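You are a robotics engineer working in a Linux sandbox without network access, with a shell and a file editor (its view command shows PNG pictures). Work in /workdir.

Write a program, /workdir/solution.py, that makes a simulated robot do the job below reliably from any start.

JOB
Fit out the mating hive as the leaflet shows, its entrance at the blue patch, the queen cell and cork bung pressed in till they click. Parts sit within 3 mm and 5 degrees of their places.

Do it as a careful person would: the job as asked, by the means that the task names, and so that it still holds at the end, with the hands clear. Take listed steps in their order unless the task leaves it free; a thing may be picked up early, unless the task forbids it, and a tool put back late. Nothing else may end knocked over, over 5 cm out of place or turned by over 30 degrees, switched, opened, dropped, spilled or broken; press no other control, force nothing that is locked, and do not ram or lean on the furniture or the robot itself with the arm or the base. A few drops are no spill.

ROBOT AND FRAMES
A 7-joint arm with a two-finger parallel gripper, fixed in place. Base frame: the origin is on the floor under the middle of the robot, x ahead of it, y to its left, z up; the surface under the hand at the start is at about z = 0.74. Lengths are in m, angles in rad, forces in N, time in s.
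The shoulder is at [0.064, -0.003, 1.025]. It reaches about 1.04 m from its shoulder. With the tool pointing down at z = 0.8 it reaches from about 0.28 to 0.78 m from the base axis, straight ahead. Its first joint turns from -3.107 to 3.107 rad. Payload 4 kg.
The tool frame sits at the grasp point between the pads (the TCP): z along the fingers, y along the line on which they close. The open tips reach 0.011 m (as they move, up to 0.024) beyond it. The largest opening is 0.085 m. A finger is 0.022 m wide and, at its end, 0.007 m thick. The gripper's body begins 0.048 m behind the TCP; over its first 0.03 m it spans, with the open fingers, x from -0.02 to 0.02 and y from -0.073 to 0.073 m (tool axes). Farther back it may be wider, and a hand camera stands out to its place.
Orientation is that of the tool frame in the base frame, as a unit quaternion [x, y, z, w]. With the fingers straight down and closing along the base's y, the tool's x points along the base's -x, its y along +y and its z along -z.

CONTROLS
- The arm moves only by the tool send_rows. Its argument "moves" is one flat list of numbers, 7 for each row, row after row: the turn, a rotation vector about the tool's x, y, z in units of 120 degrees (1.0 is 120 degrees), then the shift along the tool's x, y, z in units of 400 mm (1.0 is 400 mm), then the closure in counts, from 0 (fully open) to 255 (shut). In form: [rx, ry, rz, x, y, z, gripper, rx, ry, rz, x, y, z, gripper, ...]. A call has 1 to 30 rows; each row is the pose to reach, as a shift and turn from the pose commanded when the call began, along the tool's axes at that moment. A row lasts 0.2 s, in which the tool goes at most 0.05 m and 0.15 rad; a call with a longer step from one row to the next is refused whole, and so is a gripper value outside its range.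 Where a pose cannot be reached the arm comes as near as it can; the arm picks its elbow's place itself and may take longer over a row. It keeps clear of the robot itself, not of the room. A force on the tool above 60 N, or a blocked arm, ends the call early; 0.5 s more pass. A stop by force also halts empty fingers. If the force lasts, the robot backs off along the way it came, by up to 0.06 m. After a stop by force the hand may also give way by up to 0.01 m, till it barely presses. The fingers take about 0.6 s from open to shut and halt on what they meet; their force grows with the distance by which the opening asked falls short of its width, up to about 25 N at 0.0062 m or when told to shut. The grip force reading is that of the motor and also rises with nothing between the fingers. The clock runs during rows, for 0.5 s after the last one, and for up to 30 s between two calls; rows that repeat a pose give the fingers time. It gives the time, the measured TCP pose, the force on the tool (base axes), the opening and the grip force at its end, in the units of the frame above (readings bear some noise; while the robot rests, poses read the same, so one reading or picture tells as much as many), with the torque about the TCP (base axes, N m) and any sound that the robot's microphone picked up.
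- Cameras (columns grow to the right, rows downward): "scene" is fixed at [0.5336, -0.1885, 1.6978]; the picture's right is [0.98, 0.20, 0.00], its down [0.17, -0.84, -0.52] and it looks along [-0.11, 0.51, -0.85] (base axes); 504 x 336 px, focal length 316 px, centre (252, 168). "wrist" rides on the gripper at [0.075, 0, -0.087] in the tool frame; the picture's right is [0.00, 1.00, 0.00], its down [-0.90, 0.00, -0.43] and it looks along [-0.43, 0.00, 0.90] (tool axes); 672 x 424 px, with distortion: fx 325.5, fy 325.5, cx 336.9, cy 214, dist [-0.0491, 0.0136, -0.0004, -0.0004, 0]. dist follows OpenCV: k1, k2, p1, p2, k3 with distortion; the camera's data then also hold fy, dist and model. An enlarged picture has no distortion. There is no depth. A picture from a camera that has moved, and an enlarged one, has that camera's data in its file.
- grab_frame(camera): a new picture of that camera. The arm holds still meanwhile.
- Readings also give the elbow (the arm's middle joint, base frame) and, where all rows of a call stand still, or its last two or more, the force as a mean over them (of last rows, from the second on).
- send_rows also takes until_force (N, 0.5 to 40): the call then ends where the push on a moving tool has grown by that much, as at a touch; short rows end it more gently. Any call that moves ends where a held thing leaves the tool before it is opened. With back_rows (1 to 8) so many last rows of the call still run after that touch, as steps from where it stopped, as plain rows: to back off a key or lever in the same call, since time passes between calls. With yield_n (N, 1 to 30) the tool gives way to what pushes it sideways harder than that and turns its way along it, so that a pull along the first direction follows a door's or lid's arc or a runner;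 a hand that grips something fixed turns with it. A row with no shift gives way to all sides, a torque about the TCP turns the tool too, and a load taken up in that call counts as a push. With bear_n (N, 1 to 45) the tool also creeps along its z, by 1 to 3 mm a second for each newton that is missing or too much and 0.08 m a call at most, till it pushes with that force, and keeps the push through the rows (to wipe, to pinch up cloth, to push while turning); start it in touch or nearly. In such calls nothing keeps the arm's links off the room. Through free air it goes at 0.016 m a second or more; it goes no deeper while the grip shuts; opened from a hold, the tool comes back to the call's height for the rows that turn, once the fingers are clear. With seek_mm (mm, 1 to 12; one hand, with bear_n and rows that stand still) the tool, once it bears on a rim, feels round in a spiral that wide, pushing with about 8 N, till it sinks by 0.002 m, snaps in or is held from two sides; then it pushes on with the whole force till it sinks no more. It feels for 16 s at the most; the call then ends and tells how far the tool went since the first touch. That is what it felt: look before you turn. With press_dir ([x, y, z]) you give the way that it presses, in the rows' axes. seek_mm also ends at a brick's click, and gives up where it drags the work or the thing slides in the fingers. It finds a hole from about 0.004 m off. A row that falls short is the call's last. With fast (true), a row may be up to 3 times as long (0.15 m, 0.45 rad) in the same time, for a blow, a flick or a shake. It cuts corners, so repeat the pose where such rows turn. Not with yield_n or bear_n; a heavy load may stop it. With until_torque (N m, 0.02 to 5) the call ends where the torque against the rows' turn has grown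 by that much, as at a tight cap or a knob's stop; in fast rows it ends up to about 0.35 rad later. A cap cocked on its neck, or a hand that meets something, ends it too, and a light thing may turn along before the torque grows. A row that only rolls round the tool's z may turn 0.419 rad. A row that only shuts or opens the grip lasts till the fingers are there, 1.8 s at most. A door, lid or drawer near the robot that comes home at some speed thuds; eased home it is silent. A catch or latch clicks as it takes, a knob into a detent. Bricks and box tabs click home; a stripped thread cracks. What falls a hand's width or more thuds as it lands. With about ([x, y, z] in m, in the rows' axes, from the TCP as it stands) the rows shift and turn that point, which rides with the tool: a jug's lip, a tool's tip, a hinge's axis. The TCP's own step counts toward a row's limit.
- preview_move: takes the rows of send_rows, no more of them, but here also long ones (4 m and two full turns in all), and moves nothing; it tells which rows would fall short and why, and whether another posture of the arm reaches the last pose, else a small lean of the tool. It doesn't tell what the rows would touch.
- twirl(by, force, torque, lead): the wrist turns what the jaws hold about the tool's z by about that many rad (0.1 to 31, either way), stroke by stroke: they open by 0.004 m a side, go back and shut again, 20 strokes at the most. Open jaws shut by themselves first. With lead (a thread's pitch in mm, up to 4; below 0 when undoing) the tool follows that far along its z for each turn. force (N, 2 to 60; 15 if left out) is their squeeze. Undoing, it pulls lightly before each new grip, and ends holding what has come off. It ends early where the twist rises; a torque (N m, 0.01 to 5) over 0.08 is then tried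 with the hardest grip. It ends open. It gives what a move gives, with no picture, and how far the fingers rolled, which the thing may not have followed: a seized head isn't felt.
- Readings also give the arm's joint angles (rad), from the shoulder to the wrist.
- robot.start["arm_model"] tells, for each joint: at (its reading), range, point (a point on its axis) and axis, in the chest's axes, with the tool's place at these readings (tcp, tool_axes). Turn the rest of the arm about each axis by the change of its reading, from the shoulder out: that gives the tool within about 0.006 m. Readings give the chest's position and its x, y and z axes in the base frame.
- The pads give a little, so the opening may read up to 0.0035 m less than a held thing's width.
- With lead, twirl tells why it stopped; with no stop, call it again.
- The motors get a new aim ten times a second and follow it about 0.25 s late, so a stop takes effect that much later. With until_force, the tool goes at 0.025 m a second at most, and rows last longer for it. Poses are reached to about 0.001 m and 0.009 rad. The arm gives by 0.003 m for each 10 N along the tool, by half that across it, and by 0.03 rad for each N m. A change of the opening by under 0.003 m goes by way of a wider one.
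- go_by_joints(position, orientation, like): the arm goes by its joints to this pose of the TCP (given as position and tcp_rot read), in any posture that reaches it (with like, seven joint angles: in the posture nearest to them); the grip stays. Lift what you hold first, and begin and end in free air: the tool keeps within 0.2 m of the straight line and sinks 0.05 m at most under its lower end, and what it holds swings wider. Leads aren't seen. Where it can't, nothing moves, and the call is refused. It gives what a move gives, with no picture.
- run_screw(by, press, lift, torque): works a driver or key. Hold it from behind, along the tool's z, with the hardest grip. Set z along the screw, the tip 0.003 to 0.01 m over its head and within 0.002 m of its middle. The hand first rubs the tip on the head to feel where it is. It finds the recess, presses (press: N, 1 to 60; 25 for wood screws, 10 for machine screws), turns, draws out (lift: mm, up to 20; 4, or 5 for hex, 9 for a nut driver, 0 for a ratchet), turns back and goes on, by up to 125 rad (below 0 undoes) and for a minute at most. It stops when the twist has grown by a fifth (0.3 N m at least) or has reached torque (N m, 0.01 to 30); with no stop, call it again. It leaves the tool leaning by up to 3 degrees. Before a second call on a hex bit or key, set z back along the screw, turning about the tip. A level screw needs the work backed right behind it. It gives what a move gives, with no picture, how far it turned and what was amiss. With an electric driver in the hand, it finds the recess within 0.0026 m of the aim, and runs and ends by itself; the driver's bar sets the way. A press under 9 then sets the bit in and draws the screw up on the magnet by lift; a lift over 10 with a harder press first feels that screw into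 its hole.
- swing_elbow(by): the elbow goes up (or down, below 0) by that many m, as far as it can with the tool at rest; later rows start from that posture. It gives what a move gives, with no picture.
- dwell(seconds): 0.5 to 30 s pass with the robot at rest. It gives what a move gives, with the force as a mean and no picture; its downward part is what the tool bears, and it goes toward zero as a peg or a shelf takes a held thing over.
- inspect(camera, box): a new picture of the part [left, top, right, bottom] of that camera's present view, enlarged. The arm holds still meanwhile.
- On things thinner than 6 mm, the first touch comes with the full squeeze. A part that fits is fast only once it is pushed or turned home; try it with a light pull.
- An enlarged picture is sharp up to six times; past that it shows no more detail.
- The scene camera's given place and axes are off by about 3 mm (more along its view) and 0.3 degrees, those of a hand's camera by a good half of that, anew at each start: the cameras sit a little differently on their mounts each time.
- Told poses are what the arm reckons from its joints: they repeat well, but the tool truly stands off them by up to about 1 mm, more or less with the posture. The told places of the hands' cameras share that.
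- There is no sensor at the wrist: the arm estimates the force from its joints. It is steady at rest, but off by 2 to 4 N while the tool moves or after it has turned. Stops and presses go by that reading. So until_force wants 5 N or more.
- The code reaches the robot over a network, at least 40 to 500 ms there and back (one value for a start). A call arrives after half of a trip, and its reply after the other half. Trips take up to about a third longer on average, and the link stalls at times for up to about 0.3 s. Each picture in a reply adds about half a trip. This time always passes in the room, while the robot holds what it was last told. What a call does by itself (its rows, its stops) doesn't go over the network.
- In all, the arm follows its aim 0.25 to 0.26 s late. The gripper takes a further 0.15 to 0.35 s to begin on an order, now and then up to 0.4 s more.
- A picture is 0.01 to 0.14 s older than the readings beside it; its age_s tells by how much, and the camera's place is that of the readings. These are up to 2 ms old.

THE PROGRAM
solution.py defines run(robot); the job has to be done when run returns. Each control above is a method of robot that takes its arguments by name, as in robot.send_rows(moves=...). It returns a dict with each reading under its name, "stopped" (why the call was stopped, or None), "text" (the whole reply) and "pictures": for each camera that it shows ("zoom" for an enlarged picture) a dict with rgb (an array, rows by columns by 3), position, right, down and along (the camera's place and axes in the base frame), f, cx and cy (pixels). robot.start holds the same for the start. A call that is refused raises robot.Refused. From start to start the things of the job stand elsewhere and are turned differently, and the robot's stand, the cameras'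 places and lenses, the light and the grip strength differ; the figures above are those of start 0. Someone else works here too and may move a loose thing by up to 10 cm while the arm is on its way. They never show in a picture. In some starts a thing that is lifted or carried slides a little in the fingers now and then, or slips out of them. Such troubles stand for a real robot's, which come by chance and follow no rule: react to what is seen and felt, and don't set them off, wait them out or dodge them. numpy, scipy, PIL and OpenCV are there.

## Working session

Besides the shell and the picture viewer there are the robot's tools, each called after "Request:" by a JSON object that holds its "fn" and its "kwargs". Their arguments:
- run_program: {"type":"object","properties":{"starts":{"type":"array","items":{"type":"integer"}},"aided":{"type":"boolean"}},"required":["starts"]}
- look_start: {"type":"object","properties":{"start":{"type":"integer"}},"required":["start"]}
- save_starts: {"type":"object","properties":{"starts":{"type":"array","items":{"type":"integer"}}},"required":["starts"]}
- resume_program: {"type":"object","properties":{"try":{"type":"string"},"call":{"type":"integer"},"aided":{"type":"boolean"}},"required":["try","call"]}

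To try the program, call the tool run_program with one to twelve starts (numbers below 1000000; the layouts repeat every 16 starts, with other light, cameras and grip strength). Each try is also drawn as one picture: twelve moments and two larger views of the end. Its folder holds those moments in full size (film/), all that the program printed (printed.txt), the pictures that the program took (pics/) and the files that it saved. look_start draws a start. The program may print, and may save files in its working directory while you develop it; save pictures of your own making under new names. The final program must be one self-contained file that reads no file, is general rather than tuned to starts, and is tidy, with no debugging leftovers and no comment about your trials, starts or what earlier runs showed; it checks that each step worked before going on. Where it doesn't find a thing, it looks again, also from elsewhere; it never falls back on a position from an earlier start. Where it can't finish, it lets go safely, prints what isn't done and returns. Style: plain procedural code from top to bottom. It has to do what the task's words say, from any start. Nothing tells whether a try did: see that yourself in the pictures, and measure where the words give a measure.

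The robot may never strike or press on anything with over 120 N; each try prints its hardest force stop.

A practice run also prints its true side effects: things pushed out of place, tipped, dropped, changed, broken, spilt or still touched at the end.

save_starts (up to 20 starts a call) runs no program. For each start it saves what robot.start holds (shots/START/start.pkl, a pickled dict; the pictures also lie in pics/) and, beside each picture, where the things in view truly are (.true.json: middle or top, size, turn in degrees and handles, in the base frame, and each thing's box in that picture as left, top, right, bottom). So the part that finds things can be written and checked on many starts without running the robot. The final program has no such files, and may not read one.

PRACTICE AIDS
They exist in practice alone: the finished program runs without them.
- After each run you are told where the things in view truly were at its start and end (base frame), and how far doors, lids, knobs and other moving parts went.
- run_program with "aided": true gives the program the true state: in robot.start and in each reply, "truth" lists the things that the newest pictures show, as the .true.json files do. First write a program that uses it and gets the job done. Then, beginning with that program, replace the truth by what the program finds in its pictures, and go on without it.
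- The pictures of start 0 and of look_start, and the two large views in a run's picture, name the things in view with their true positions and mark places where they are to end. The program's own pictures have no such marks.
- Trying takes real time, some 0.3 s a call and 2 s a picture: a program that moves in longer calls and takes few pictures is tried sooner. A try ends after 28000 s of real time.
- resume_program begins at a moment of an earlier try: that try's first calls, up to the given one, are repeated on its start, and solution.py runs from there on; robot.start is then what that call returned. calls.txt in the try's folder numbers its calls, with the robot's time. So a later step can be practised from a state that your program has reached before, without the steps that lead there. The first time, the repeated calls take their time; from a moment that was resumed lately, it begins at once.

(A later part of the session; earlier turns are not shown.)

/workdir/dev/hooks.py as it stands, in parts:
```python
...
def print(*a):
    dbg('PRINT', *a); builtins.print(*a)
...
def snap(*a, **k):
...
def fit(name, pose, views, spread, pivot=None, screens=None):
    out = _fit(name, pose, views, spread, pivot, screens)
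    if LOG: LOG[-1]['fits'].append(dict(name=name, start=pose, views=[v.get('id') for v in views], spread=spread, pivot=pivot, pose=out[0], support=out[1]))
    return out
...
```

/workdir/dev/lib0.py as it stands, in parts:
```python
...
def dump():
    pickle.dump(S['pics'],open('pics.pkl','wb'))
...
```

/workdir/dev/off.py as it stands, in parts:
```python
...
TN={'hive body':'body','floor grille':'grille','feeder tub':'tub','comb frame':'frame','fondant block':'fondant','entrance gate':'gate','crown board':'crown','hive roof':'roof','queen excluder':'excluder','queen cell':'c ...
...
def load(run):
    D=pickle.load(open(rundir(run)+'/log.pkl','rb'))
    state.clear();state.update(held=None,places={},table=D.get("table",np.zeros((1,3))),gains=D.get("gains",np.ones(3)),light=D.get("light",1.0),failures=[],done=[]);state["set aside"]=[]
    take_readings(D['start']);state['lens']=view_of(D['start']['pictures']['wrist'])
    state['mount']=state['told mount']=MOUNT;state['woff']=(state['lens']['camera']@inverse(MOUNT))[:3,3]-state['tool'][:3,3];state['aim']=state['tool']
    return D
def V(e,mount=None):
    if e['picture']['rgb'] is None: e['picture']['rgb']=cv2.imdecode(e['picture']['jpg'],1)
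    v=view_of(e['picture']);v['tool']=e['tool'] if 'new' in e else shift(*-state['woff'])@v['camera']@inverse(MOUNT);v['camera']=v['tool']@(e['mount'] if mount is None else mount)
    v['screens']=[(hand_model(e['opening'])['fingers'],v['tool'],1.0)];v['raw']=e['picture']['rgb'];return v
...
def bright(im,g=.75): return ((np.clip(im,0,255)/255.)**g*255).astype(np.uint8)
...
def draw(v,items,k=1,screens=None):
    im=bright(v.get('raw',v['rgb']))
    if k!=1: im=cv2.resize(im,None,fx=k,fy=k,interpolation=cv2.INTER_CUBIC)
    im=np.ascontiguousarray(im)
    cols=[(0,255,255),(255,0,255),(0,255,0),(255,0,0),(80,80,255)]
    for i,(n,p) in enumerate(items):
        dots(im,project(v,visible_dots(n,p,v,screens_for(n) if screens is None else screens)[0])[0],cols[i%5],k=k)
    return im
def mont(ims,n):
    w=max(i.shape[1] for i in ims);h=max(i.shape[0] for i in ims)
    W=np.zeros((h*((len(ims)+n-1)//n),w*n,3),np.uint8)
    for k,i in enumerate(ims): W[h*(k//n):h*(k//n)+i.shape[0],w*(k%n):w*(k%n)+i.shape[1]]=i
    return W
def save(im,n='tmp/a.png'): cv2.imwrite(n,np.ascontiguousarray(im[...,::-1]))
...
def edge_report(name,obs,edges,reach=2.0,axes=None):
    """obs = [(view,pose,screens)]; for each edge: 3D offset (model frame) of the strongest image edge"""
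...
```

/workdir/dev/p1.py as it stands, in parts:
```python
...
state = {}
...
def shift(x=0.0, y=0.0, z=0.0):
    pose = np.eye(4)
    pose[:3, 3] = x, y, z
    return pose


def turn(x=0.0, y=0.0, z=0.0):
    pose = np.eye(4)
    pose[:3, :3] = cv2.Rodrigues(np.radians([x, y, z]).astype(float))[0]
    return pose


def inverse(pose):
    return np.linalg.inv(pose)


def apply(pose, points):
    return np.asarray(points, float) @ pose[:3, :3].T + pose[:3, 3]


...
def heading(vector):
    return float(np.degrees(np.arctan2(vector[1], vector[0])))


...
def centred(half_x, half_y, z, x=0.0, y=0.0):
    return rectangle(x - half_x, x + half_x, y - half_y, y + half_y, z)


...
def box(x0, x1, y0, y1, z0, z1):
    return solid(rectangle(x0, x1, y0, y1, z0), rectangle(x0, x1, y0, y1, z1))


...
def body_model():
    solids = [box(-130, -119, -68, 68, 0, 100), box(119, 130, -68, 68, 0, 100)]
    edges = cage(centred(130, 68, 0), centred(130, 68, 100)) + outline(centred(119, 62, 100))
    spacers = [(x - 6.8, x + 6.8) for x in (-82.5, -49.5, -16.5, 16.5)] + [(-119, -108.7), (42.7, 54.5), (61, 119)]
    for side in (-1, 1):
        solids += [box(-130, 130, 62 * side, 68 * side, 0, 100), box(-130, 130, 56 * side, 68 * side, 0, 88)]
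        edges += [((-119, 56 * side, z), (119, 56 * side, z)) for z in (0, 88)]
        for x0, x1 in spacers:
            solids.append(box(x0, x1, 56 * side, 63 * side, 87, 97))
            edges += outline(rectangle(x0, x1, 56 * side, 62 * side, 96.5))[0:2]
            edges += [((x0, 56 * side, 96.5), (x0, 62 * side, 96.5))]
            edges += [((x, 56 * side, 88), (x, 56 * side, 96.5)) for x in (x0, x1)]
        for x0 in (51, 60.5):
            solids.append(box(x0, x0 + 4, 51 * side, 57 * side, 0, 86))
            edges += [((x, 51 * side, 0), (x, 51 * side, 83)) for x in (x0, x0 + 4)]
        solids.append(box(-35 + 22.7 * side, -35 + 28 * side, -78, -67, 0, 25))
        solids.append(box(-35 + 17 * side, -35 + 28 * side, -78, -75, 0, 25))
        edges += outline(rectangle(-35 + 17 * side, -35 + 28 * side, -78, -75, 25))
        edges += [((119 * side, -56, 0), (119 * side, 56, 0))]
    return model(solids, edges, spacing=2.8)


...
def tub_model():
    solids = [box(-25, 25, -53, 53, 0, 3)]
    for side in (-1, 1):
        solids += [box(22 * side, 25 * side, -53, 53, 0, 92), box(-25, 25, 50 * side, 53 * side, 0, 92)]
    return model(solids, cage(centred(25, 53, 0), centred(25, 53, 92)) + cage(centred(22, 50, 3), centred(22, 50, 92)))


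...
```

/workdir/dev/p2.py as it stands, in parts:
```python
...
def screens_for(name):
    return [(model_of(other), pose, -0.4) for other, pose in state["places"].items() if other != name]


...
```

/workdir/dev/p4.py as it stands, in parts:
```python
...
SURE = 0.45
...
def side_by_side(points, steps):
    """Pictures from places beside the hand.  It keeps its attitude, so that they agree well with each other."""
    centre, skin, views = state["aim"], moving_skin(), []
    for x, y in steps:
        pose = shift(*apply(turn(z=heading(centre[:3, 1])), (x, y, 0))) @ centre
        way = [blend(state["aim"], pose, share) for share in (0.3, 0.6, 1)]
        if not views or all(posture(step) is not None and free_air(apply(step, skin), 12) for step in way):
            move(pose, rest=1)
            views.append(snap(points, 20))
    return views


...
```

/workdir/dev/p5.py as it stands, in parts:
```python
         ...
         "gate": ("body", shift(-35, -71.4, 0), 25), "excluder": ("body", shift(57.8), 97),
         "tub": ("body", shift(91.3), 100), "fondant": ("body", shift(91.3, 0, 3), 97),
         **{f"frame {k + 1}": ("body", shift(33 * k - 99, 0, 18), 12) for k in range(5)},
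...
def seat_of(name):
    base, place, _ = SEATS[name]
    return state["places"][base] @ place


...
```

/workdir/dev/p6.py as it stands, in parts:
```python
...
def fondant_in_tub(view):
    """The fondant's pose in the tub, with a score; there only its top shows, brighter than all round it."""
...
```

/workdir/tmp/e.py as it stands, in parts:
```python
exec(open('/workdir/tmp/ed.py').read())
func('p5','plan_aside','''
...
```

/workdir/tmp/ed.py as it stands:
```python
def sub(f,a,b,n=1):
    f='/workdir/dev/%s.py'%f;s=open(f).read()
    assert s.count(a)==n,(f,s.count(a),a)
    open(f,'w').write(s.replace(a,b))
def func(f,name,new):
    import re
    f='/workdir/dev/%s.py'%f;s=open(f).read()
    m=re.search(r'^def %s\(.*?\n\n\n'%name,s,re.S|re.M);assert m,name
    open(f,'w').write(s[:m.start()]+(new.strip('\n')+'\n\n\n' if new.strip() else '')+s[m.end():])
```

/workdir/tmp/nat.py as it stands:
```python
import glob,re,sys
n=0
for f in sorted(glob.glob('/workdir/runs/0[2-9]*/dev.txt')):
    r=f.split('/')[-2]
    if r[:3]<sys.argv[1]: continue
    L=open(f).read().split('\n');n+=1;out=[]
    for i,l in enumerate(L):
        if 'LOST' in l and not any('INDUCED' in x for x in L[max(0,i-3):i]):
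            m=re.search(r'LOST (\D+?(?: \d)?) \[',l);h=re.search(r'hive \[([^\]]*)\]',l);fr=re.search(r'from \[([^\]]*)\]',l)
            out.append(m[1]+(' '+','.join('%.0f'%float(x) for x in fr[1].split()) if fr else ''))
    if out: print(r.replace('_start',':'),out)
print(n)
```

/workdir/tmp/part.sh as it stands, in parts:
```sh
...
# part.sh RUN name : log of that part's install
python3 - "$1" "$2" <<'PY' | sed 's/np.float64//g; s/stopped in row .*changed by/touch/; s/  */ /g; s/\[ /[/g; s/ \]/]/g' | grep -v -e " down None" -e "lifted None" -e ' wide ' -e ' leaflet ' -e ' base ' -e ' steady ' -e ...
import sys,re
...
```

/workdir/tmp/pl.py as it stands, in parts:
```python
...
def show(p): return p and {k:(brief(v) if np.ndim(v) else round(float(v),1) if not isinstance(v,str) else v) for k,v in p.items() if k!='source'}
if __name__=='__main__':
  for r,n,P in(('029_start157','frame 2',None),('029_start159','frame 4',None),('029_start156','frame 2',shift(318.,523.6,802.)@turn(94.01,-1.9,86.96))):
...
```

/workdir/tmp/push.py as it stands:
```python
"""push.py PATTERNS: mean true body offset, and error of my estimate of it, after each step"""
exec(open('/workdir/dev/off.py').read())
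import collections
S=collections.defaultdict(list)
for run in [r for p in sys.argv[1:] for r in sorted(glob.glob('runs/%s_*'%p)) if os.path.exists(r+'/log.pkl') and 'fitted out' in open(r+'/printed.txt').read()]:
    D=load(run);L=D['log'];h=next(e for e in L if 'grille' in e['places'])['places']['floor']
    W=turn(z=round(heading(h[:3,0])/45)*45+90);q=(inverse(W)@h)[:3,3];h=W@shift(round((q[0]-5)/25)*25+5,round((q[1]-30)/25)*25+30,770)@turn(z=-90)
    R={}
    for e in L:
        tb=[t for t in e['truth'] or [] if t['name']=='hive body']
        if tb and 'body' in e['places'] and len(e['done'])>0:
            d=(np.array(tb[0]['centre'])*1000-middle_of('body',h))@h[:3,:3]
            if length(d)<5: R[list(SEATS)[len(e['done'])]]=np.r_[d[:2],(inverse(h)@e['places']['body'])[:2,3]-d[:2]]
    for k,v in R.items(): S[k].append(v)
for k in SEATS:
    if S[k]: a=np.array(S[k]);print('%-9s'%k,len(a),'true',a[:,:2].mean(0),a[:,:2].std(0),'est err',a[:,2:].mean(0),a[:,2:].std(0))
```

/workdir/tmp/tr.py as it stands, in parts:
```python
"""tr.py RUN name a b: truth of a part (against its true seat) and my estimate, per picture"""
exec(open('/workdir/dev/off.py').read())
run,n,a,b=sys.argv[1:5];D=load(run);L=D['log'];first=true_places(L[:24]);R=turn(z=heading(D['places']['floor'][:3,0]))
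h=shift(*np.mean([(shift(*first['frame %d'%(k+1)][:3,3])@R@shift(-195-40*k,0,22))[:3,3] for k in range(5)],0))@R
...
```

Request:
{"fn": "run_program", "kwargs": {"starts": [160,161,162,163,164,165,166,167,168,170,172,175], "aided": true}}

```text
start 160: the program ran to its end; ended at 1182 s after 625 calls; force stops 0; side effects: none; picture: runs/040_start160/film.png
truly, at the start (base frame, m): hive body middle [0.164, 0.793, 0.79], turned 131.0 degrees; floor grille middle [0.201, 0.41, 0.748], turned -50.0 degrees; feeder tub middle [0.41, 0.248, 0.786], turned -43.0 degrees; comb frame middle [0.58, 0.346, 0.788], turned -45.0 degrees; fondant block middle [0.341, 0.273, 0.78], turned -47.0 degrees; comb frame middle [0.608, 0.318, 0.788], turned -45.0 degrees; comb frame middle [0.636, 0.29, 0.788], turned -45.0 degrees; comb frame middle [0.665, 0.262, 0.788], turned -45.0 degrees; entrance gate middle [0.269, 0.332, 0.771], turned -45.0 degrees; comb frame middle [0.693, 0.233, 0.788], turned -45.0 degrees; crown board middle [0.551, 0.117, 0.753], turned -43.0 degrees; hive roof middle [0.051, 0.634, 0.769], turned -45.0 degrees; queen excluder middle [0.726, 0.2, 0.796], turned -45.0 degrees; queen cell middle [0.258, 0.463, 0.762], turned 45.0 degrees; cork bung middle [0.334, 0.386, 0.75], turned 36.0 degrees
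truly, at the end (base frame, m): hive body middle [0.439, 0.481, 0.82], turned -45.0 degrees; entrance gate middle [0.368, 0.459, 0.796], turned -45.0 degrees; hive roof middle [0.442, 0.486, 0.891], turned -45.0 degrees; leaflet middle [0.604, 0.614, 0.873], turned -38.0 degrees
The hive is fitted out.

start 161: the program ran to its end; ended at 1505 s after 769 calls; force stops 0; side effects: none; picture: runs/040_start161/film.png
truly, at the start (base frame, m): hive body middle [0.271, 0.647, 0.79], turned -44.0 degrees; floor grille middle [0.238, 0.383, 0.748], turned -49.0 degrees; feeder tub middle [0.47, 0.197, 0.786], turned -53.0 degrees; comb frame middle [0.615, 0.311, 0.788], turned -45.0 degrees; fondant block middle [0.395, 0.269, 0.78], turned -50.0 degrees; comb frame middle [0.644, 0.283, 0.788], turned -45.0 degrees; comb frame middle [0.672, 0.254, 0.788], turned -45.0 degrees; comb frame middle [0.7, 0.226, 0.788], turned -45.0 degrees; entrance gate middle [0.304, 0.297, 0.771], turned -45.0 degrees; comb frame middle [0.728, 0.198, 0.788], turned -45.0 degrees; crown board middle [0.632, 0.07, 0.753], turned -47.0 degrees; hive roof middle [0.113, 0.562, 0.769], turned -45.0 degrees; queen excluder middle [0.762, 0.164, 0.796], turned -45.0 degrees; queen cell middle [0.308, 0.355, 0.759], turned 67.0 degrees; cork bung middle [0.39, 0.349, 0.75], turned 159.0 degrees
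truly, at the end (base frame, m): hive body middle [0.474, 0.444, 0.82], turned -45.0 degrees; entrance gate middle [0.403, 0.422, 0.796], turned -45.0 degrees; hive roof middle [0.477, 0.449, 0.891], turned -45.0 degrees; leaflet middle [0.689, 0.563, 0.873], turned -52.0 degrees
The hive is fitted out.

start 162: the program ran to its end; ended at 1348 s after 816 calls; force stops 0; side effects: none; picture: runs/040_start162/film.png
truly, at the start (base frame, m): hive body middle [0.532, 0.32, 0.79], turned -87.0 degrees; floor grille middle [0.285, 0.168, 0.748], turned -100.0 degrees; feeder tub middle [0.303, -0.105, 0.786], turned 91.0 degrees; comb frame middle [0.505, -0.165, 0.788], turned -90.0 degrees; fondant block middle [0.333, -0.034, 0.78], turned -84.0 degrees; comb frame middle [0.505, -0.205, 0.788], turned -90.0 degrees; comb frame middle [0.505, -0.245, 0.788], turned -90.0 degrees; comb frame middle [0.505, -0.285, 0.788], turned -90.0 degrees; entrance gate middle [0.275, 0.045, 0.771], turned -90.0 degrees; comb frame middle [0.505, -0.325, 0.788], turned -90.0 degrees; crown board middle [0.346, -0.312, 0.753], turned -88.0 degrees; hive roof middle [0.338, 0.399, 0.769], turned -89.0 degrees; queen excluder middle [0.505, -0.372, 0.796], turned -90.0 degrees; queen cell middle [0.363, 0.07, 0.759], turned -57.0 degrees; cork bung middle [0.366, 0.039, 0.75], turned -8.0 degrees
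truly, at the end (base frame, m): hive body middle [0.501, 0.031, 0.82], turned -90.0 degrees; entrance gate middle [0.434, 0.066, 0.796], turned 90.0 degrees; hive roof middle [0.506, 0.031, 0.891], turned -90.0 degrees; leaflet middle [0.78, 0.011, 0.873], turned -106.0 degrees
The hive is fitted out.

start 163: the program ran to its end; ended at 1927 s after 1058 calls; force stops 0; side effects: none; picture: runs/040_start163/film.png
truly, at the start (base frame, m): hive body middle [0.241, 0.764, 0.79], turned -46.0 degrees; floor grille middle [0.226, 0.416, 0.748], turned -49.0 degrees; feeder tub middle [0.446, 0.209, 0.786], turned -48.0 degrees; comb frame middle [0.58, 0.346, 0.788], turned -45.0 degrees; fondant block middle [0.369, 0.329, 0.78], turned -62.0 degrees; comb frame middle [0.608, 0.318, 0.788], turned -45.0 degrees; comb frame middle [0.636, 0.29, 0.788], turned -45.0 degrees; comb frame middle [0.665, 0.262, 0.788], turned -45.0 degrees; entrance gate middle [0.269, 0.332, 0.771], turned -45.0 degrees; comb frame middle [0.693, 0.233, 0.788], turned -45.0 degrees; crown board middle [0.615, 0.072, 0.753], turned -38.0 degrees; hive roof middle [0.07, 0.641, 0.769], turned -41.0 degrees; queen excluder middle [0.726, 0.2, 0.796], turned -45.0 degrees; queen cell middle [0.235, 0.579, 0.759], turned -128.0 degrees; cork bung middle [0.453, 0.651, 0.75], turned 95.0 degrees
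truly, at the end (base frame, m): hive body middle [0.439, 0.48, 0.82], turned -45.0 degrees; entrance gate middle [0.366, 0.458, 0.796], turned -45.0 degrees; hive roof middle [0.442, 0.484, 0.891], turned -45.0 degrees; leaflet middle [0.681, 0.633, 0.873], turned -43.0 degrees
The hive is fitted out.

start 164: the program ran to its end; ended at 1371 s after 720 calls; force stops 0; side effects: none; picture: runs/040_start164/film.png
truly, at the start (base frame, m): hive body middle [0.331, 0.832, 0.79], turned -27.0 degrees; floor grille middle [0.232, 0.414, 0.748], turned -55.0 degrees; feeder tub middle [0.435, 0.191, 0.786], turned -49.0 degrees; comb frame middle [0.615, 0.311, 0.788], turned -45.0 degrees; fondant block middle [0.381, 0.243, 0.78], turned -47.0 degrees; comb frame middle [0.643, 0.283, 0.788], turned -45.0 degrees; comb frame middle [0.672, 0.255, 0.788], turned -45.0 degrees; comb frame middle [0.7, 0.226, 0.788], turned -45.0 degrees; entrance gate middle [0.304, 0.297, 0.771], turned -45.0 degrees; comb frame middle [0.728, 0.198, 0.788], turned -45.0 degrees; crown board middle [0.593, 0.066, 0.753], turned -45.0 degrees; hive roof middle [0.111, 0.606, 0.769], turned -48.0 degrees; queen excluder middle [0.762, 0.165, 0.796], turned -45.0 degrees; queen cell middle [0.33, 0.416, 0.759], turned -45.0 degrees; cork bung middle [0.374, 0.338, 0.75], turned -4.0 degrees
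truly, at the end (base frame, m): hive body middle [0.475, 0.445, 0.82], turned -45.0 degrees; entrance gate middle [0.403, 0.423, 0.796], turned -45.0 degrees; hive roof middle [0.479, 0.449, 0.891], turned -45.0 degrees; leaflet middle [0.669, 0.565, 0.873], turned -51.0 degrees
The hive is fitted out.

start 165: the program ran to its end; ended at 1218 s after 804 calls; force stops 0; side effects: none; picture: runs/040_start165/film.png
truly, at the start (base frame, m): hive body middle [0.604, 0.423, 0.79], turned 9.0 degrees; floor grille middle [0.282, 0.144, 0.748], turned -95.0 degrees; feeder tub middle [0.335, -0.135, 0.786], turned -99.0 degrees; comb frame middle [0.505, -0.165, 0.788], turned -90.0 degrees; fondant block middle [0.339, -0.032, 0.78], turned -76.0 degrees; comb frame middle [0.505, -0.205, 0.788], turned -90.0 degrees; comb frame middle [0.505, -0.245, 0.788], turned -90.0 degrees; comb frame middle [0.505, -0.285, 0.788], turned -90.0 degrees; entrance gate middle [0.275, 0.045, 0.771], turned -90.0 degrees; comb frame middle [0.505, -0.325, 0.788], turned -90.0 degrees; crown board middle [0.332, -0.335, 0.753], turned -81.0 degrees; hive roof middle [0.321, 0.369, 0.769], turned 83.0 degrees; queen excluder middle [0.505, -0.372, 0.796], turned -90.0 degrees; queen cell middle [0.36, 0.145, 0.762], turned 0.0 degrees; cork bung middle [0.358, 0.047, 0.75], turned -69.0 degrees; leaflet middle [0.759, 0.052, 0.873], turned -98.0 degrees
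truly, at the end (base frame, m): hive body middle [0.501, 0.031, 0.82], turned -90.0 degrees; entrance gate middle [0.434, 0.065, 0.796], turned 90.0 degrees; hive roof middle [0.506, 0.032, 0.891], turned 90.0 degrees; leaflet middle [0.759, 0.052, 0.873], turned -98.0 degrees
The hive is fitted out.

start 166: the program ran to its end; ended at 1307 s after 673 calls; force stops 0; side effects: none; picture: runs/040_start166/film.png
truly, at the start (base frame, m): hive body middle [0.218, 0.747, 0.79], turned -42.0 degrees; floor grille middle [0.156, 0.445, 0.748], turned 49.0 degrees; feeder tub middle [0.368, 0.283, 0.786], turned -45.0 degrees; comb frame middle [0.545, 0.382, 0.788], turned -45.0 degrees; fondant block middle [0.334, 0.345, 0.78], turned -53.0 degrees; comb frame middle [0.573, 0.353, 0.788], turned -45.0 degrees; comb frame middle [0.601, 0.325, 0.788], turned -45.0 degrees; comb frame middle [0.629, 0.297, 0.788], turned -45.0 degrees; entrance gate middle [0.233, 0.368, 0.771], turned -45.0 degrees; comb frame middle [0.658, 0.269, 0.788], turned -45.0 degrees; crown board middle [0.52, 0.165, 0.753], turned -51.0 degrees; hive roof middle [0.044, 0.652, 0.769], turned -47.0 degrees; queen excluder middle [0.691, 0.235, 0.796], turned -45.0 degrees; queen cell middle [0.223, 0.498, 0.762], turned 45.0 degrees; cork bung middle [0.317, 0.425, 0.75], turned -33.0 degrees
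truly, at the end (base frame, m): hive body middle [0.402, 0.516, 0.82], turned -45.0 degrees; entrance gate middle [0.331, 0.494, 0.796], turned -45.0 degrees; hive roof middle [0.406, 0.521, 0.891], turned -45.0 degrees; leaflet middle [0.555, 0.701, 0.873], turned -43.0 degrees
The hive is fitted out.

start 167: the program ran to its end; ended at 1534 s after 898 calls; force stops 0; side effects: none; picture: runs/040_start167/film.png
truly, at the start (base frame, m): hive body middle [0.24, 0.836, 0.79], turned -115.0 degrees; floor grille middle [0.169, 0.387, 0.748], turned -29.0 degrees; feeder tub middle [0.359, 0.21, 0.786], turned -54.0 degrees; comb frame middle [0.544, 0.311, 0.788], turned -45.0 degrees; fondant block middle [0.309, 0.269, 0.78], turned -46.0 degrees; comb frame middle [0.573, 0.283, 0.788], turned -45.0 degrees; comb frame middle [0.601, 0.255, 0.788], turned -45.0 degrees; comb frame middle [0.629, 0.226, 0.788], turned -45.0 degrees; entrance gate middle [0.233, 0.297, 0.771], turned -45.0 degrees; comb frame middle [0.658, 0.198, 0.788], turned -45.0 degrees; crown board middle [0.527, 0.091, 0.753], turned -44.0 degrees; hive roof middle [0.046, 0.62, 0.769], turned -49.0 degrees; queen excluder middle [0.691, 0.165, 0.796], turned -45.0 degrees; queen cell middle [0.209, 0.462, 0.759], turned -158.0 degrees; cork bung middle [0.304, 0.34, 0.75], turned 46.0 degrees
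truly, at the end (base frame, m): hive body middle [0.402, 0.446, 0.82], turned -45.0 degrees; entrance gate middle [0.331, 0.425, 0.796], turned -45.0 degrees; hive roof middle [0.405, 0.45, 0.891], turned -45.0 degrees; leaflet middle [0.62, 0.643, 0.873], turned -33.0 degrees
The hive is fitted out.

start 168: the program ran to its end; ended at 1924 s after 980 calls; force stops 0; side effects: none; picture: runs/040_start168/film.png
truly, at the start (base frame, m): hive body middle [0.594, 0.338, 0.79], turned 87.0 degrees; floor grille middle [0.332, 0.094, 0.748], turned -88.0 degrees; feeder tub middle [0.379, -0.195, 0.786], turned -101.0 degrees; comb frame middle [0.555, -0.215, 0.788], turned -90.0 degrees; fondant block middle [0.393, -0.089, 0.78], turned -91.0 degrees; comb frame middle [0.555, -0.255, 0.788], turned -90.0 degrees; comb frame middle [0.555, -0.295, 0.788], turned -90.0 degrees; comb frame middle [0.555, -0.335, 0.788], turned -90.0 degrees; entrance gate middle [0.325, -0.005, 0.771], turned -90.0 degrees; comb frame middle [0.555, -0.375, 0.788], turned -90.0 degrees; crown board middle [0.382, -0.388, 0.753], turned -93.0 degrees; hive roof middle [0.376, 0.313, 0.769], turned -92.0 degrees; queen excluder middle [0.555, -0.422, 0.796], turned -90.0 degrees; queen cell middle [0.481, 0.191, 0.759], turned -173.0 degrees; cork bung middle [0.421, -0.015, 0.75], turned 41.0 degrees
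truly, at the end (base frame, m): hive body middle [0.551, -0.021, 0.82], turned -90.0 degrees; entrance gate middle [0.484, 0.013, 0.796], turned 90.0 degrees; hive roof middle [0.555, -0.022, 0.891], turned 90.0 degrees; leaflet middle [0.836, -0.021, 0.873], turned -85.0 degrees
The hive is fitted out.

start 170: the program ran to its end; ended at 1381 s after 850 calls; force stops 0; side effects: none; picture: runs/040_start170/film.png
truly, at the start (base frame, m): hive body middle [0.596, 0.391, 0.79], turned 86.0 degrees; floor grille middle [0.343, 0.141, 0.748], turned -101.0 degrees; feeder tub middle [0.354, -0.195, 0.786], turned -117.0 degrees; comb frame middle [0.555, -0.215, 0.788], turned -90.0 degrees; fondant block middle [0.387, -0.072, 0.78], turned -136.0 degrees; comb frame middle [0.555, -0.255, 0.788], turned -90.0 degrees; comb frame middle [0.555, -0.295, 0.788], turned -90.0 degrees; comb frame middle [0.555, -0.335, 0.788], turned -90.0 degrees; entrance gate middle [0.325, -0.005, 0.771], turned -90.0 degrees; comb frame middle [0.555, -0.375, 0.788], turned -90.0 degrees; crown board middle [0.374, -0.446, 0.753], turned -97.0 degrees; hive roof middle [0.379, 0.372, 0.769], turned 89.0 degrees; queen excluder middle [0.555, -0.422, 0.796], turned -90.0 degrees; queen cell middle [0.45, 0.133, 0.759], turned -10.0 degrees; cork bung middle [0.405, 0.023, 0.75], turned 4.0 degrees
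truly, at the end (base frame, m): hive body middle [0.551, -0.02, 0.82], turned -90.0 degrees; entrance gate middle [0.484, 0.014, 0.796], turned -90.0 degrees; hive roof middle [0.556, -0.021, 0.891], turned -90.0 degrees; leaflet middle [0.843, 0.029, 0.873], turned -81.0 degrees
The hive is fitted out.

start 172: the program ran to its end; ended at 1210 s after 762 calls; force stops 0; side effects: none; picture: runs/040_start172/film.png
truly, at the start (base frame, m): hive body middle [0.214, 0.802, 0.79], turned -122.0 degrees; floor grille middle [0.129, 0.407, 0.748], turned -52.0 degrees; feeder tub middle [0.361, 0.251, 0.786], turned -58.0 degrees; comb frame middle [0.509, 0.346, 0.788], turned -45.0 degrees; fondant block middle [0.29, 0.32, 0.78], turned 160.0 degrees; comb frame middle [0.537, 0.318, 0.788], turned -45.0 degrees; comb frame middle [0.566, 0.29, 0.788], turned -45.0 degrees; comb frame middle [0.594, 0.262, 0.788], turned -45.0 degrees; entrance gate middle [0.198, 0.332, 0.771], turned -45.0 degrees; comb frame middle [0.622, 0.233, 0.788], turned -45.0 degrees; crown board middle [0.515, 0.112, 0.753], turned -40.0 degrees; hive roof middle [0.028, 0.627, 0.769], turned -49.0 degrees; queen excluder middle [0.656, 0.2, 0.796], turned -45.0 degrees; queen cell middle [0.187, 0.463, 0.762], turned 45.0 degrees; cork bung middle [0.269, 0.398, 0.75], turned 52.0 degrees
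truly, at the end (base frame, m): hive body middle [0.369, 0.48, 0.82], turned -45.0 degrees; entrance gate middle [0.297, 0.459, 0.796], turned -45.0 degrees; hive roof middle [0.372, 0.484, 0.891], turned -45.0 degrees; leaflet middle [0.55, 0.641, 0.873], turned -34.0 degrees
The hive is fitted out.

start 175: the program ran to its end; ended at 1257 s after 765 calls; force stops 0; side effects: none; picture: runs/040_start175/film.png
truly, at the start (base frame, m): hive body middle [0.171, 0.718, 0.79], turned -59.0 degrees; floor grille middle [0.174, 0.375, 0.748], turned -45.0 degrees; feeder tub middle [0.426, 0.127, 0.786], turned 133.0 degrees; comb frame middle [0.545, 0.311, 0.788], turned -45.0 degrees; fondant block middle [0.358, 0.248, 0.78], turned -87.0 degrees; comb frame middle [0.573, 0.283, 0.788], turned -45.0 degrees; comb frame middle [0.601, 0.254, 0.788], turned -45.0 degrees; comb frame middle [0.629, 0.226, 0.788], turned -45.0 degrees; entrance gate middle [0.233, 0.297, 0.771], turned -45.0 degrees; comb frame middle [0.658, 0.198, 0.788], turned -45.0 degrees; crown board middle [0.61, -0.018, 0.753], turned 141.0 degrees; hive roof middle [0.048, 0.547, 0.769], turned -45.0 degrees; queen excluder middle [0.691, 0.164, 0.796], turned -45.0 degrees; queen cell middle [0.206, 0.466, 0.752], turned -133.0 degrees; cork bung middle [0.298, 0.347, 0.75], turned 12.0 degrees
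truly, at the end (base frame, m): hive body middle [0.402, 0.446, 0.82], turned -45.0 degrees; entrance gate middle [0.33, 0.424, 0.796], turned -45.0 degrees; hive roof middle [0.405, 0.45, 0.891], turned -45.0 degrees; leaflet middle [0.685, 0.545, 0.873], turned -65.0 degrees
The hive is fitted out.
```

```bash
cd /workdir; export OMP_NUM_THREADS=1; python3 tmp/nat.py 040; python3 tmp/acc.py 040; python3 tmp/push.py 040 | sed -n '1p;4,7p;11p'; cut -d' ' -f1,3 tmp/mc1.txt tmp/mc2.txt | sort | uniq -c | tr '\n' ';'; grep -hv "^ok" tmp/mc1.txt tmp/mc2.txt
```

```text
040:165 ['frame 1 2,-0,25']
040:167 ['grille -54,-85,71', 'frame 1 -50,11,140', 'crown -140,111,149']
040:168 ['frame 4 -314,2,140', 'frame 5 -43,13,140', 'cell -182,0,6']
040:172 ['fondant -1,-0,29', 'frame 2 -46,10,142']
12
est      n 12 mean [ 0.1 -0.2  0.1] sd [1.  0.5] max [1.4 0.9 0.5] >2.5: 0 >3: 0 | vs body max [1.4 1.1] >2.5: 0 >3: 0 []
est0     n 12 mean [-0.1 -1.   0.1] sd [0.4 0.5] max [0.8 1.8 0.6] >2.5: 0 >3: 0 | vs body max [1.8 2.7] >2.5: 2 >3: 1 ['040_168']
grille   n 12 mean [-0.3 -0.  -0.5] sd [0.6 0.3] max [1.3 0.5 0.5] >2.5: 0 >3: 0 | vs body max [2.5 1.4] >2.5: 1 >3: 0 []
body     n 12 mean [0.1 0.2 0. ] sd [1.  0.7] max [1.5 1.  0. ] >2.5: 0 >3: 0 | vs body max [0. 0.] >2.5: 0 >3: 0 []
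gate     n 12 mean [0.2 0.3 0. ] sd [1.1 0.6] max [2.  1.2 0. ] >2.5: 0 >3: 0 | vs body max [1.1 1.3] >2.5: 0 >3: 0 []
excluder n 12 mean [-0.8  0.1  0. ] sd [0.7 1. ] max [1.8 1.6 0. ] >2.5: 0 >3: 0 | vs body max [1.9 1.5] >2.5: 0 >3: 0 []
tub      n 12 mean [-0.3  0.4  0. ] sd [0.9 0.6] max [2.3 1.2 0. ] >2.5: 0 >3: 0 | vs body max [1.5 1.4] >2.5: 0 >3: 0 []
fondant  n 12 mean [-0.3  0.2  1. ] sd [1.3 1. ] max [2.8 1.6 1. ] >2.5: 2 >3: 1 | vs body max [2.2 2.1] >2.5: 1 >3: 0 ['040_166']
frame    n 60 mean [-0.1  0.2  0. ] sd [1.1 0.9] max [2.1 2.  0. ] >2.5: 0 >3: 0 | vs body max [1.  1.5] >2.5: 0 >3: 0 []
crown    n 12 mean [ 0.1 -0.2  0. ] sd [1.2 0.9] max [2.  1.6 0. ] >2.5: 0 >3: 0 | vs body max [1.4 1. ] >2.5: 0 >3: 0 []
cell     n 12 mean [ 0.1 -0.2  0. ] sd [1.  0.9] max [1.5 1.6 0. ] >2.5: 0 >3: 0 | vs body max [1.4 1. ] >2.5: 0 >3: 0 []
bung     n 12 mean [0.2 0.  0. ] sd [1.2 0.7] max [2.  1.2 0. ] >2.5: 0 >3: 0 | vs body max [1.6 1. ] >2.5: 0 >3: 0 []
roof     n 12 mean [-0.3  0.4  0. ] sd [1.3 0.6] max [2.  1.2 0. ] >2.5: 0 >3: 0 | vs body max [1.4 1.4] >2.5: 0 >3: 0 | vs crown [1.4 1.4] []
body      12 true [0.14 0.04] [0.35 0.61] est err [-0.09 -0.13] [0.51 0.58]
tub       12 true [0.12 0.11] [0.42 0.76] est err [ 0.14 -0.38] [0.42 0.75]
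fondant   12 true [0.98 0.29] [0.34 0.81] est err [-0.83 -0.63] [0.62 0.52]
frame 1   12 true [0.54 0.29] [0.73 0.81] est err [ 0.46 -0.38] [0.73 0.49]
frame 2   12 true [0.49 0.23] [0.83 0.83] est err [-0.03 -0.34] [0.33 0.52]
crown     12 true [0.12 0.23] [1.  0.7] est err [-0.08 -0.36] [0.36 0.47]
      2 NONE cell;      1 NONE frame;      4 NONE tub;     14 ok bung;     12 ok cell;     14 ok fondant;     29 ok frame;     14 ok gate;     14 ok grille;     10 ok tub;NONE 24 frame 2 lay 6 [ 50. 106.] tilt 0 [] 19s
NONE 1 cell lay 7 [-164.    4.] tilt 76 [] 29s
NONE 4 tub lay 11 [268. 126.] tilt 90 [] 62s
NONE 6 tub lay 7 [ 133. -203.] tilt 90 [] 81s
NONE 7 cell lay 15 [-159.  -48.] tilt 76 [] 124s
NONE 8 tub lay 11 [271. 119.] tilt 90 [] 20s
NONE 13 tub lay 14 [ 138. -211.] tilt 90 [] 23s
```

```bash
cd /workdir; export OMP_NUM_THREADS=1; cat > tmp/fo.py <<'E'
"""fo.py PATTERNS: measured tub/fondant offsets against the truth -> tmp/fo.pkl"""
exec(open('/workdir/dev/off.py').read())
import re
EV=[]
for run in [r for p in sys.argv[1:] for r in sorted(glob.glob('runs/%s_*'%p)) if os.path.exists(r+'/log.pkl')]:
    lines=[l.replace('np.float64','') for l in open(run+'/dev.txt') if 'SEATED tub' in l or 'SEATED fondant' in l]
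    if not lines: continue
    D=load(run);L=D['log'];h=next(e for e in L if 'grille' in e['places'])['places']['floor']
    W=turn(z=round(heading(h[:3,0])/45)*45+90);q=(inverse(W)@h)[:3,3];h=W@shift(round((q[0]-5)/25)*25+5,round((q[1]-30)/25)*25+30,770)@turn(z=-90)
    for l in lines:
        m=re.match(r'\[\d+ \d+s p(\d+)\] SEATED (\w+) \[(.*?)\] \[(.*?)\] \[(.*?)\]',l);e=L[int(m[1])];n=m[2]
        T={TN.get(t['name']):apply(inverse(h),np.array(t['centre'])*1000) for t in e['truth'] or []}
        if n not in T or 'body' not in T or float(m[5])<.36: continue
        EV.append(dict(run=run,i=int(m[1]),name=n,est=np.array(m[3].split(),float)[:2],true=T[n][:2]-(91.3,0),body=T['body'][:2]-(0,-5),e=e,h=h,eye=apply(inverse(h),(e['tool']@e['mount'])[:3,3]),gains=state['gains'],light=state['light']))
pickle.dump(EV,open('tmp/fo.pkl','wb'))
for n in('tub','fondant'):
  for lab,f in(('eye y+',lambda e:e['eye'][1]>30),('eye y-',lambda e:e['eye'][1]<-30),('eye x+',lambda e:e['eye'][0]>130),('eye x-',lambda e:e['eye'][0]<50)):
    a=np.array([e['est']-(e['true']-e['body']) for e in EV if e['name']==n and f(e)])
    if len(a): print(n,lab,len(a),a.mean(0),a.std(0),abs(a).max(0))
E
python3 tmp/fo.py 026 027 039 040; grep "SEATED tub\|SEATED fondant" runs/040_start166/dev.txt | sed 's/np.float64//g; s/  */ /g' | cut -c1-80; python3 tmp/tr.py 040_start166 fondant 40 400 | cut -c1-110
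```

```text
tub eye y+ 123 [ 0.12 -0.16] [0.41 0.68] [1.1 2.8]
tub eye y- 1 [-0.12 -0.36] [0. 0.] [0.12 0.36]
tub eye x+ 74 [0.68 0.01] [0.64 0.53] [1.9  1.27]
tub eye x- 14 [ 0.23 -0.34] [0.4  0.43] [1.   1.36]
fondant eye y+ 78 [ 0.19 -0.51] [0.4  0.48] [1.07 1.6 ]
fondant eye y- 1 [ 0.48 -0.56] [0. 0.] [0.48 0.56]
fondant eye x+ 56 [ 0.12 -0.05] [0.39 0.43] [1.1 1. ]
fondant eye x- 13 [ 1.41 -0.08] [0.41 0.52] [2.11 1.18]
[255 537s p45] SEATED tub [-0.5 1.7 0.4] [-0.54 -0.01 -0.86] [0.74] (0.812865497
[273 571s p46] SEATED tub [-0.5 0. -0.1] [-0.03 -0.37 -0.09] [0.78] (0.744360902
[305 634s p50] SEATED tub [-1.2 0.2 -0.1] [ 0.09 -0.24 -0.05] [0.76] (0.56451612
[309 639s p51] SEATED fondant [ 0. -0. 0.] [0. 0. 0.] [0.83] (0.8888888888888888
[497 971s p80] SEATED tub [ 0.3 0.1 -0.4] [ 0.03 -0.14 0.06] [0.74] (0.546218487
[501 976s p81] SEATED fondant [ 1.6 0. -0. ] [ 0. 0. -0.] [0.83] (0.884422110552
[513 1003s p82] SEATED tub [ 0.2 0.6 -0.1] [-0.09 0.08 -0.06] [0.82] (0.453125, 
[517 1008s p83] SEATED fondant [ 3.2 2. -0. ] [0. 0. 0.8] [0.83] (0.865030674846
[529 1032s p84] SEATED tub [ 0.1 0.9 -0.2] [-0.07 0.14 -0.11] [0.84] (0.59090909
[533 1038s p85] SEATED fondant [-0.4 -0.8 0. ] [ 0. 0. -0.] [0.8] (0.89795918367
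40 side_by_side true [ -19.1 -174.9  -33. ] yaw -8 tilt 0 body true [ 0.1 -0.2  0. ] est [ 0.43 -0.07  0.05] [
45 side_by_side true [ -19.1 -174.9  -33. ] yaw -8 tilt 0 body true [ 0.1 -0.2  0. ] est [0.44 0.36 0.15] [-0.
46 side_by_side true [ -19.1 -174.9  -33. ] yaw -8 tilt 0 body true [ 0.8 -0.9  0. ] est [0.44 0.36 0.15] [-0.
49 look_at_work true [  1.4  -0.2 115. ] yaw 0 tilt 1 held [  1.2  -0.2 114.6] body true [ 0.8 -0.9  0. ] est 
50 side_by_side true [0.7 0.5 1. ] yaw 0 tilt 0 body true [ 0.8 -0.9  0. ] est [ 0.74 -0.27  0.28] [0.01 0.02 
55 side_by_side true [0.7 0.5 1. ] yaw 0 tilt 0 body true [-0.6 -0.9  0. ] est [ 1.13  0.   -0.02] [0.   0.03 
60 insert true [0.7 0.5 1. ] yaw 0 tilt 0 body true [-0.6 -0.9  0. ] est [-0.44 -0.32  0.02] [ 0.    0.03 -0.0
66 insert true [0.7 0.5 1. ] yaw 0 tilt 0 body true [-0.6 -0.9  0. ] est [-0.79 -0.24 -0.11] [-0.    0.03 -0.0
72 side_by_side true [0.7 0.5 1. ] yaw 0 tilt 0 body true [-0.6 -0.9  0. ] est [-0.93 -0.48 -0.18] [-0.01  0.0
77 insert true [0.7 0.5 1. ] yaw 0 tilt 0 body true [-0.6 -0.9  0. ] est [-0.85 -0.3  -0.06] [ 0.02  0.03 -0.0
82 side_by_side true [0.7 1.9 1. ] yaw 0 tilt 0 body true [-0.6 -0.9  0. ] est [-0.85 -0.3  -0.06] [ 0.02  0.0
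84 side_by_side true [-2.8 -1.6  1. ] yaw 0 tilt 0 body true [-0.6 -0.9  0. ] est [-0.85 -0.3  -0.06] [ 0.02  
```

```bash
cd /workdir; export OMP_NUM_THREADS=1; cat > tmp/fo2.py <<'E'
exec(open('/workdir/dev/off.py').read())
EV=pickle.load(open('tmp/fo.pkl','rb'))
state.update(held=None,table=np.zeros((1,3)))
def replay(e):
    state.update(places=dict(e['e']['places']),gains=e['gains'],light=e['light'] or 1.0);v=V(e['e'])
    pose,support,_=fit('body',state['places']['body'],[v],(1.5,1.5,1,.05,.05,.3))
    e['db']=(inverse(e['h'])@pose)[:3,3]-np.r_[e['body'],0]
    if support>SURE: v['camera']=state['places']['body']@inverse(pose)@v['camera']
    return v
if __name__=='__main__':
  ims=[]
  for e in EV:
    if e['name']=='fondant':
        v=replay(e);s,p=fondant_in_tub(v);e['err']=(inverse(seat_of('fondant'))@p)[:2,3]-(e['true']-e['body']);e['s']=s
        if (e['run'][5:],e['i']) in (('040_start166',83),('040_start166',51)):
            ims.append(draw(v,[('fondant',p),('body',state['places']['body'])],k=1));ims.append(bright(v['raw']))
  for lab,f in(('eye y+',lambda e:e['eye'][1]>30),('eye x+',lambda e:e['eye'][0]>130),('eye x-',lambda e:e['eye'][0]<50)):
    a=np.array([np.r_[e['err'],e['db'],e['s']] for e in EV if 'err' in e and f(e)]);print(lab,len(a),a.mean(0),a.std(0),abs(a).max(0)[:2],np.mean([e['eye'] for e in EV if 'err' in e and f(e)],0).round())
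  save(mont(ims,2))
E
python3 - <<'E'
exec(open('/workdir/tmp/ed.py').read())
sub('p5','shift(91.3, 0, 3), 97)','shift(91.3, 0, 4), 96)')
E
python3 tmp/fo2.py
```

```text
eye y+ 78 [ 0.2  -0.14 -0.15 -0.45 -0.18  0.81] [0.37 0.5  0.44 0.5  0.48 0.03] [1.07 1.24] [ 92.  74. 268.]
eye x+ 56 [ 0.49  0.06 -1.13 -0.03 -0.08  0.82] [0.43 0.43 0.33 0.38 0.28 0.04] [1.7 1. ] [166.   1. 263.]
eye x- 13 [ 1.11  0.01 -0.4   0.11  0.11  0.82] [0.36 0.51 0.39 0.36 0.24 0.01] [1.71 1.18] [ 16.   1. 263.]
```

View /workdir/tmp/a.png

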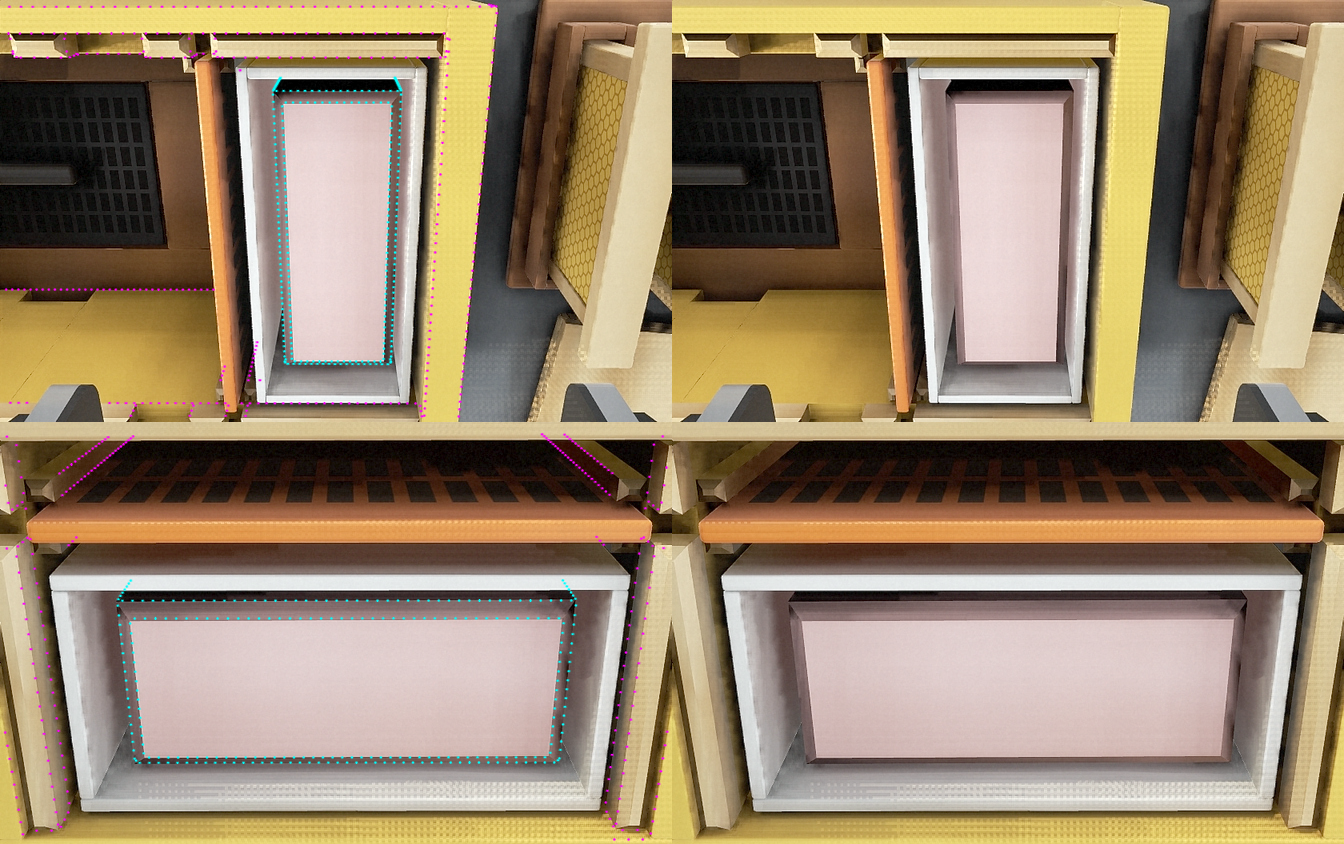

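```bash
cd /workdir; export OMP_NUM_THREADS=1; cat > tmp/fo3.py <<'E'
__name__='x';exec(open('/workdir/tmp/fo2.py').read())
obs=[]
for e in EV:
    if e['name']=='tub' and e['run'][5:8]>='039':
        v=replay(e);obs.append((v,state['places']['body'],screens_for('body')))
ed=[((x,56.5*s,96.5),(x,61.5*s,96.5)) for x in (42.7,54.5,61,118) for s in (1,-1)]+[((x,-50,100),(x,50,100)) for x in (119,130)]+[((70,y,z),(110,y,z)) for y,z in ((56,96.5),(-56,96.5),(62,100),(-62,100),(68,100),(-68,100),(56,88),(-56,88))]+[((x,51*s,40),(x,51*s,83)) for x in (51,55,60.5,64.5) for s in (1,-1)]
edge_report('body',obs,ed,1.5,axes=np.array([1,1,0]))
E
python3 tmp/fo3.py; python3 - <<'E'
exec(open('/workdir/tmp/ed.py').read())
sub('p1','[(-119, -108.7), (42.7, 54.5), (61, 119)]','[(-118, -108.7), (42.7, 54.5), (61, 118)]')
sub('p1','box(-25, 25, -53, 53, 0, 3)','box(-25, 25, -53, 53, 0, 4)')
sub('p1','centred(22, 50, 3)','centred(22, 50, 4)')
sub('p4','views.append(snap(points, 20))','views.append(snap(points, 28))')
E
python3 tmp/fo2.py
```

```text
[42.7 56.5 96.5] [42.7 61.5 96.5] n 74 offset [ 0.13 -0.    0.  ] res 0.07
[ 42.7 -56.5  96.5] [ 42.7 -61.5  96.5] n 73 offset [0.05 0.   0.  ] res 0.12
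[54.5 56.5 96.5] [54.5 61.5 96.5] n 92 offset [ 0.43 -0.    0.  ] res 0.49
[ 54.5 -56.5  96.5] [ 54.5 -61.5  96.5] n 101 offset [0.07 0.   0.  ] res 0.44
[61.  56.5 96.5] [61.  61.5 96.5] n 113 offset [-1.17 -0.    0.  ] res 0.13
[ 61.  -56.5  96.5] [ 61.  -61.5  96.5] n 112 offset [-1.23 -0.    0.  ] res 0.15
[118.   56.5  96.5] [118.   61.5  96.5] unseen
[118.  -56.5  96.5] [118.  -61.5  96.5] unseen
[119. -50. 100.] [119.  50. 100.] n 50 offset [-0.06 -0.    0.  ] res 0.07
[130. -50. 100.] [130.  50. 100.] n 113 offset [ 0. -0.  0.] res 0.05
[70.  56.  96.5] [110.   56.   96.5] n 105 offset [-0.   -0.05  0.  ] res 0.08
[ 70.  -56.   96.5] [110.  -56.   96.5] n 113 offset [0.   0.18 0.  ] res 0.06
[ 70.  62. 100.] [110.  62. 100.] n 113 offset [-0. -0.  0.] res 0.04
[ 70. -62. 100.] [110. -62. 100.] n 113 offset [-0.   -0.01  0.  ] res 0.05
[ 70.  68. 100.] [110.  68. 100.] n 99 offset [-0.    0.02  0.  ] res 0.05
[ 70. -68. 100.] [110. -68. 100.] n 106 offset [ 0.   -0.07  0.  ] res 0.05
[70. 56. 88.] [110.  56.  88.] n 39 offset [-0.   -0.12  0.  ] res 0.51
[ 70. -56.  88.] [110. -56.  88.] n 99 offset [0.   0.16 0.  ] res 0.32
[51. 51. 40.] [51. 51. 83.] n 12 offset [-0.6  -0.36  0.  ] res 0.07
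[ 51. -51.  40.] [ 51. -51.  83.] n 74 offset [ 0.18 -0.78  0.  ] res 0.40
[55. 51. 40.] [55. 51. 83.] n 4 offset [ 0.94 -0.86  0.  ] res 0.10
[ 55. -51.  40.] [ 55. -51.  83.] n 4 offset [-0.2  -0.16  0.  ] res 0.05
[60.5 51.  40. ] [60.5 51.  83. ] n 4 offset [-0.19 -0.46  0.  ] res 0.03
[ 60.5 -51.   40. ] [ 60.5 -51.   83. ] n 47 offset [0.52 0.61 0.  ] res 0.59
[64.5 51.  40. ] [64.5 51.  83. ] n 64 offset [0.1  0.18 0.  ] res 0.47
[ 64.5 -51.   40. ] [ 64.5 -51.   83. ] n 60 offset [-0.35  0.12  0.  ] res 0.54
eye y+ 78 [ 0.18 -0.14 -0.15 -0.46 -0.18  0.82] [0.4  0.48 0.44 0.5  0.49 0.03] [1.1  1.24] [ 92.  74. 268.]
eye x+ 56 [ 0.51  0.06 -1.14 -0.03 -0.08  0.82] [0.41 0.44 0.33 0.38 0.28 0.04] [1.7 1. ] [166.   1. 263.]
eye x- 13 [ 1.07 -0.02 -0.35  0.09  0.1   0.82] [0.39 0.53 0.41 0.37 0.24 0.01] [1.71 1.18] [ 16.   1. 263.]
```

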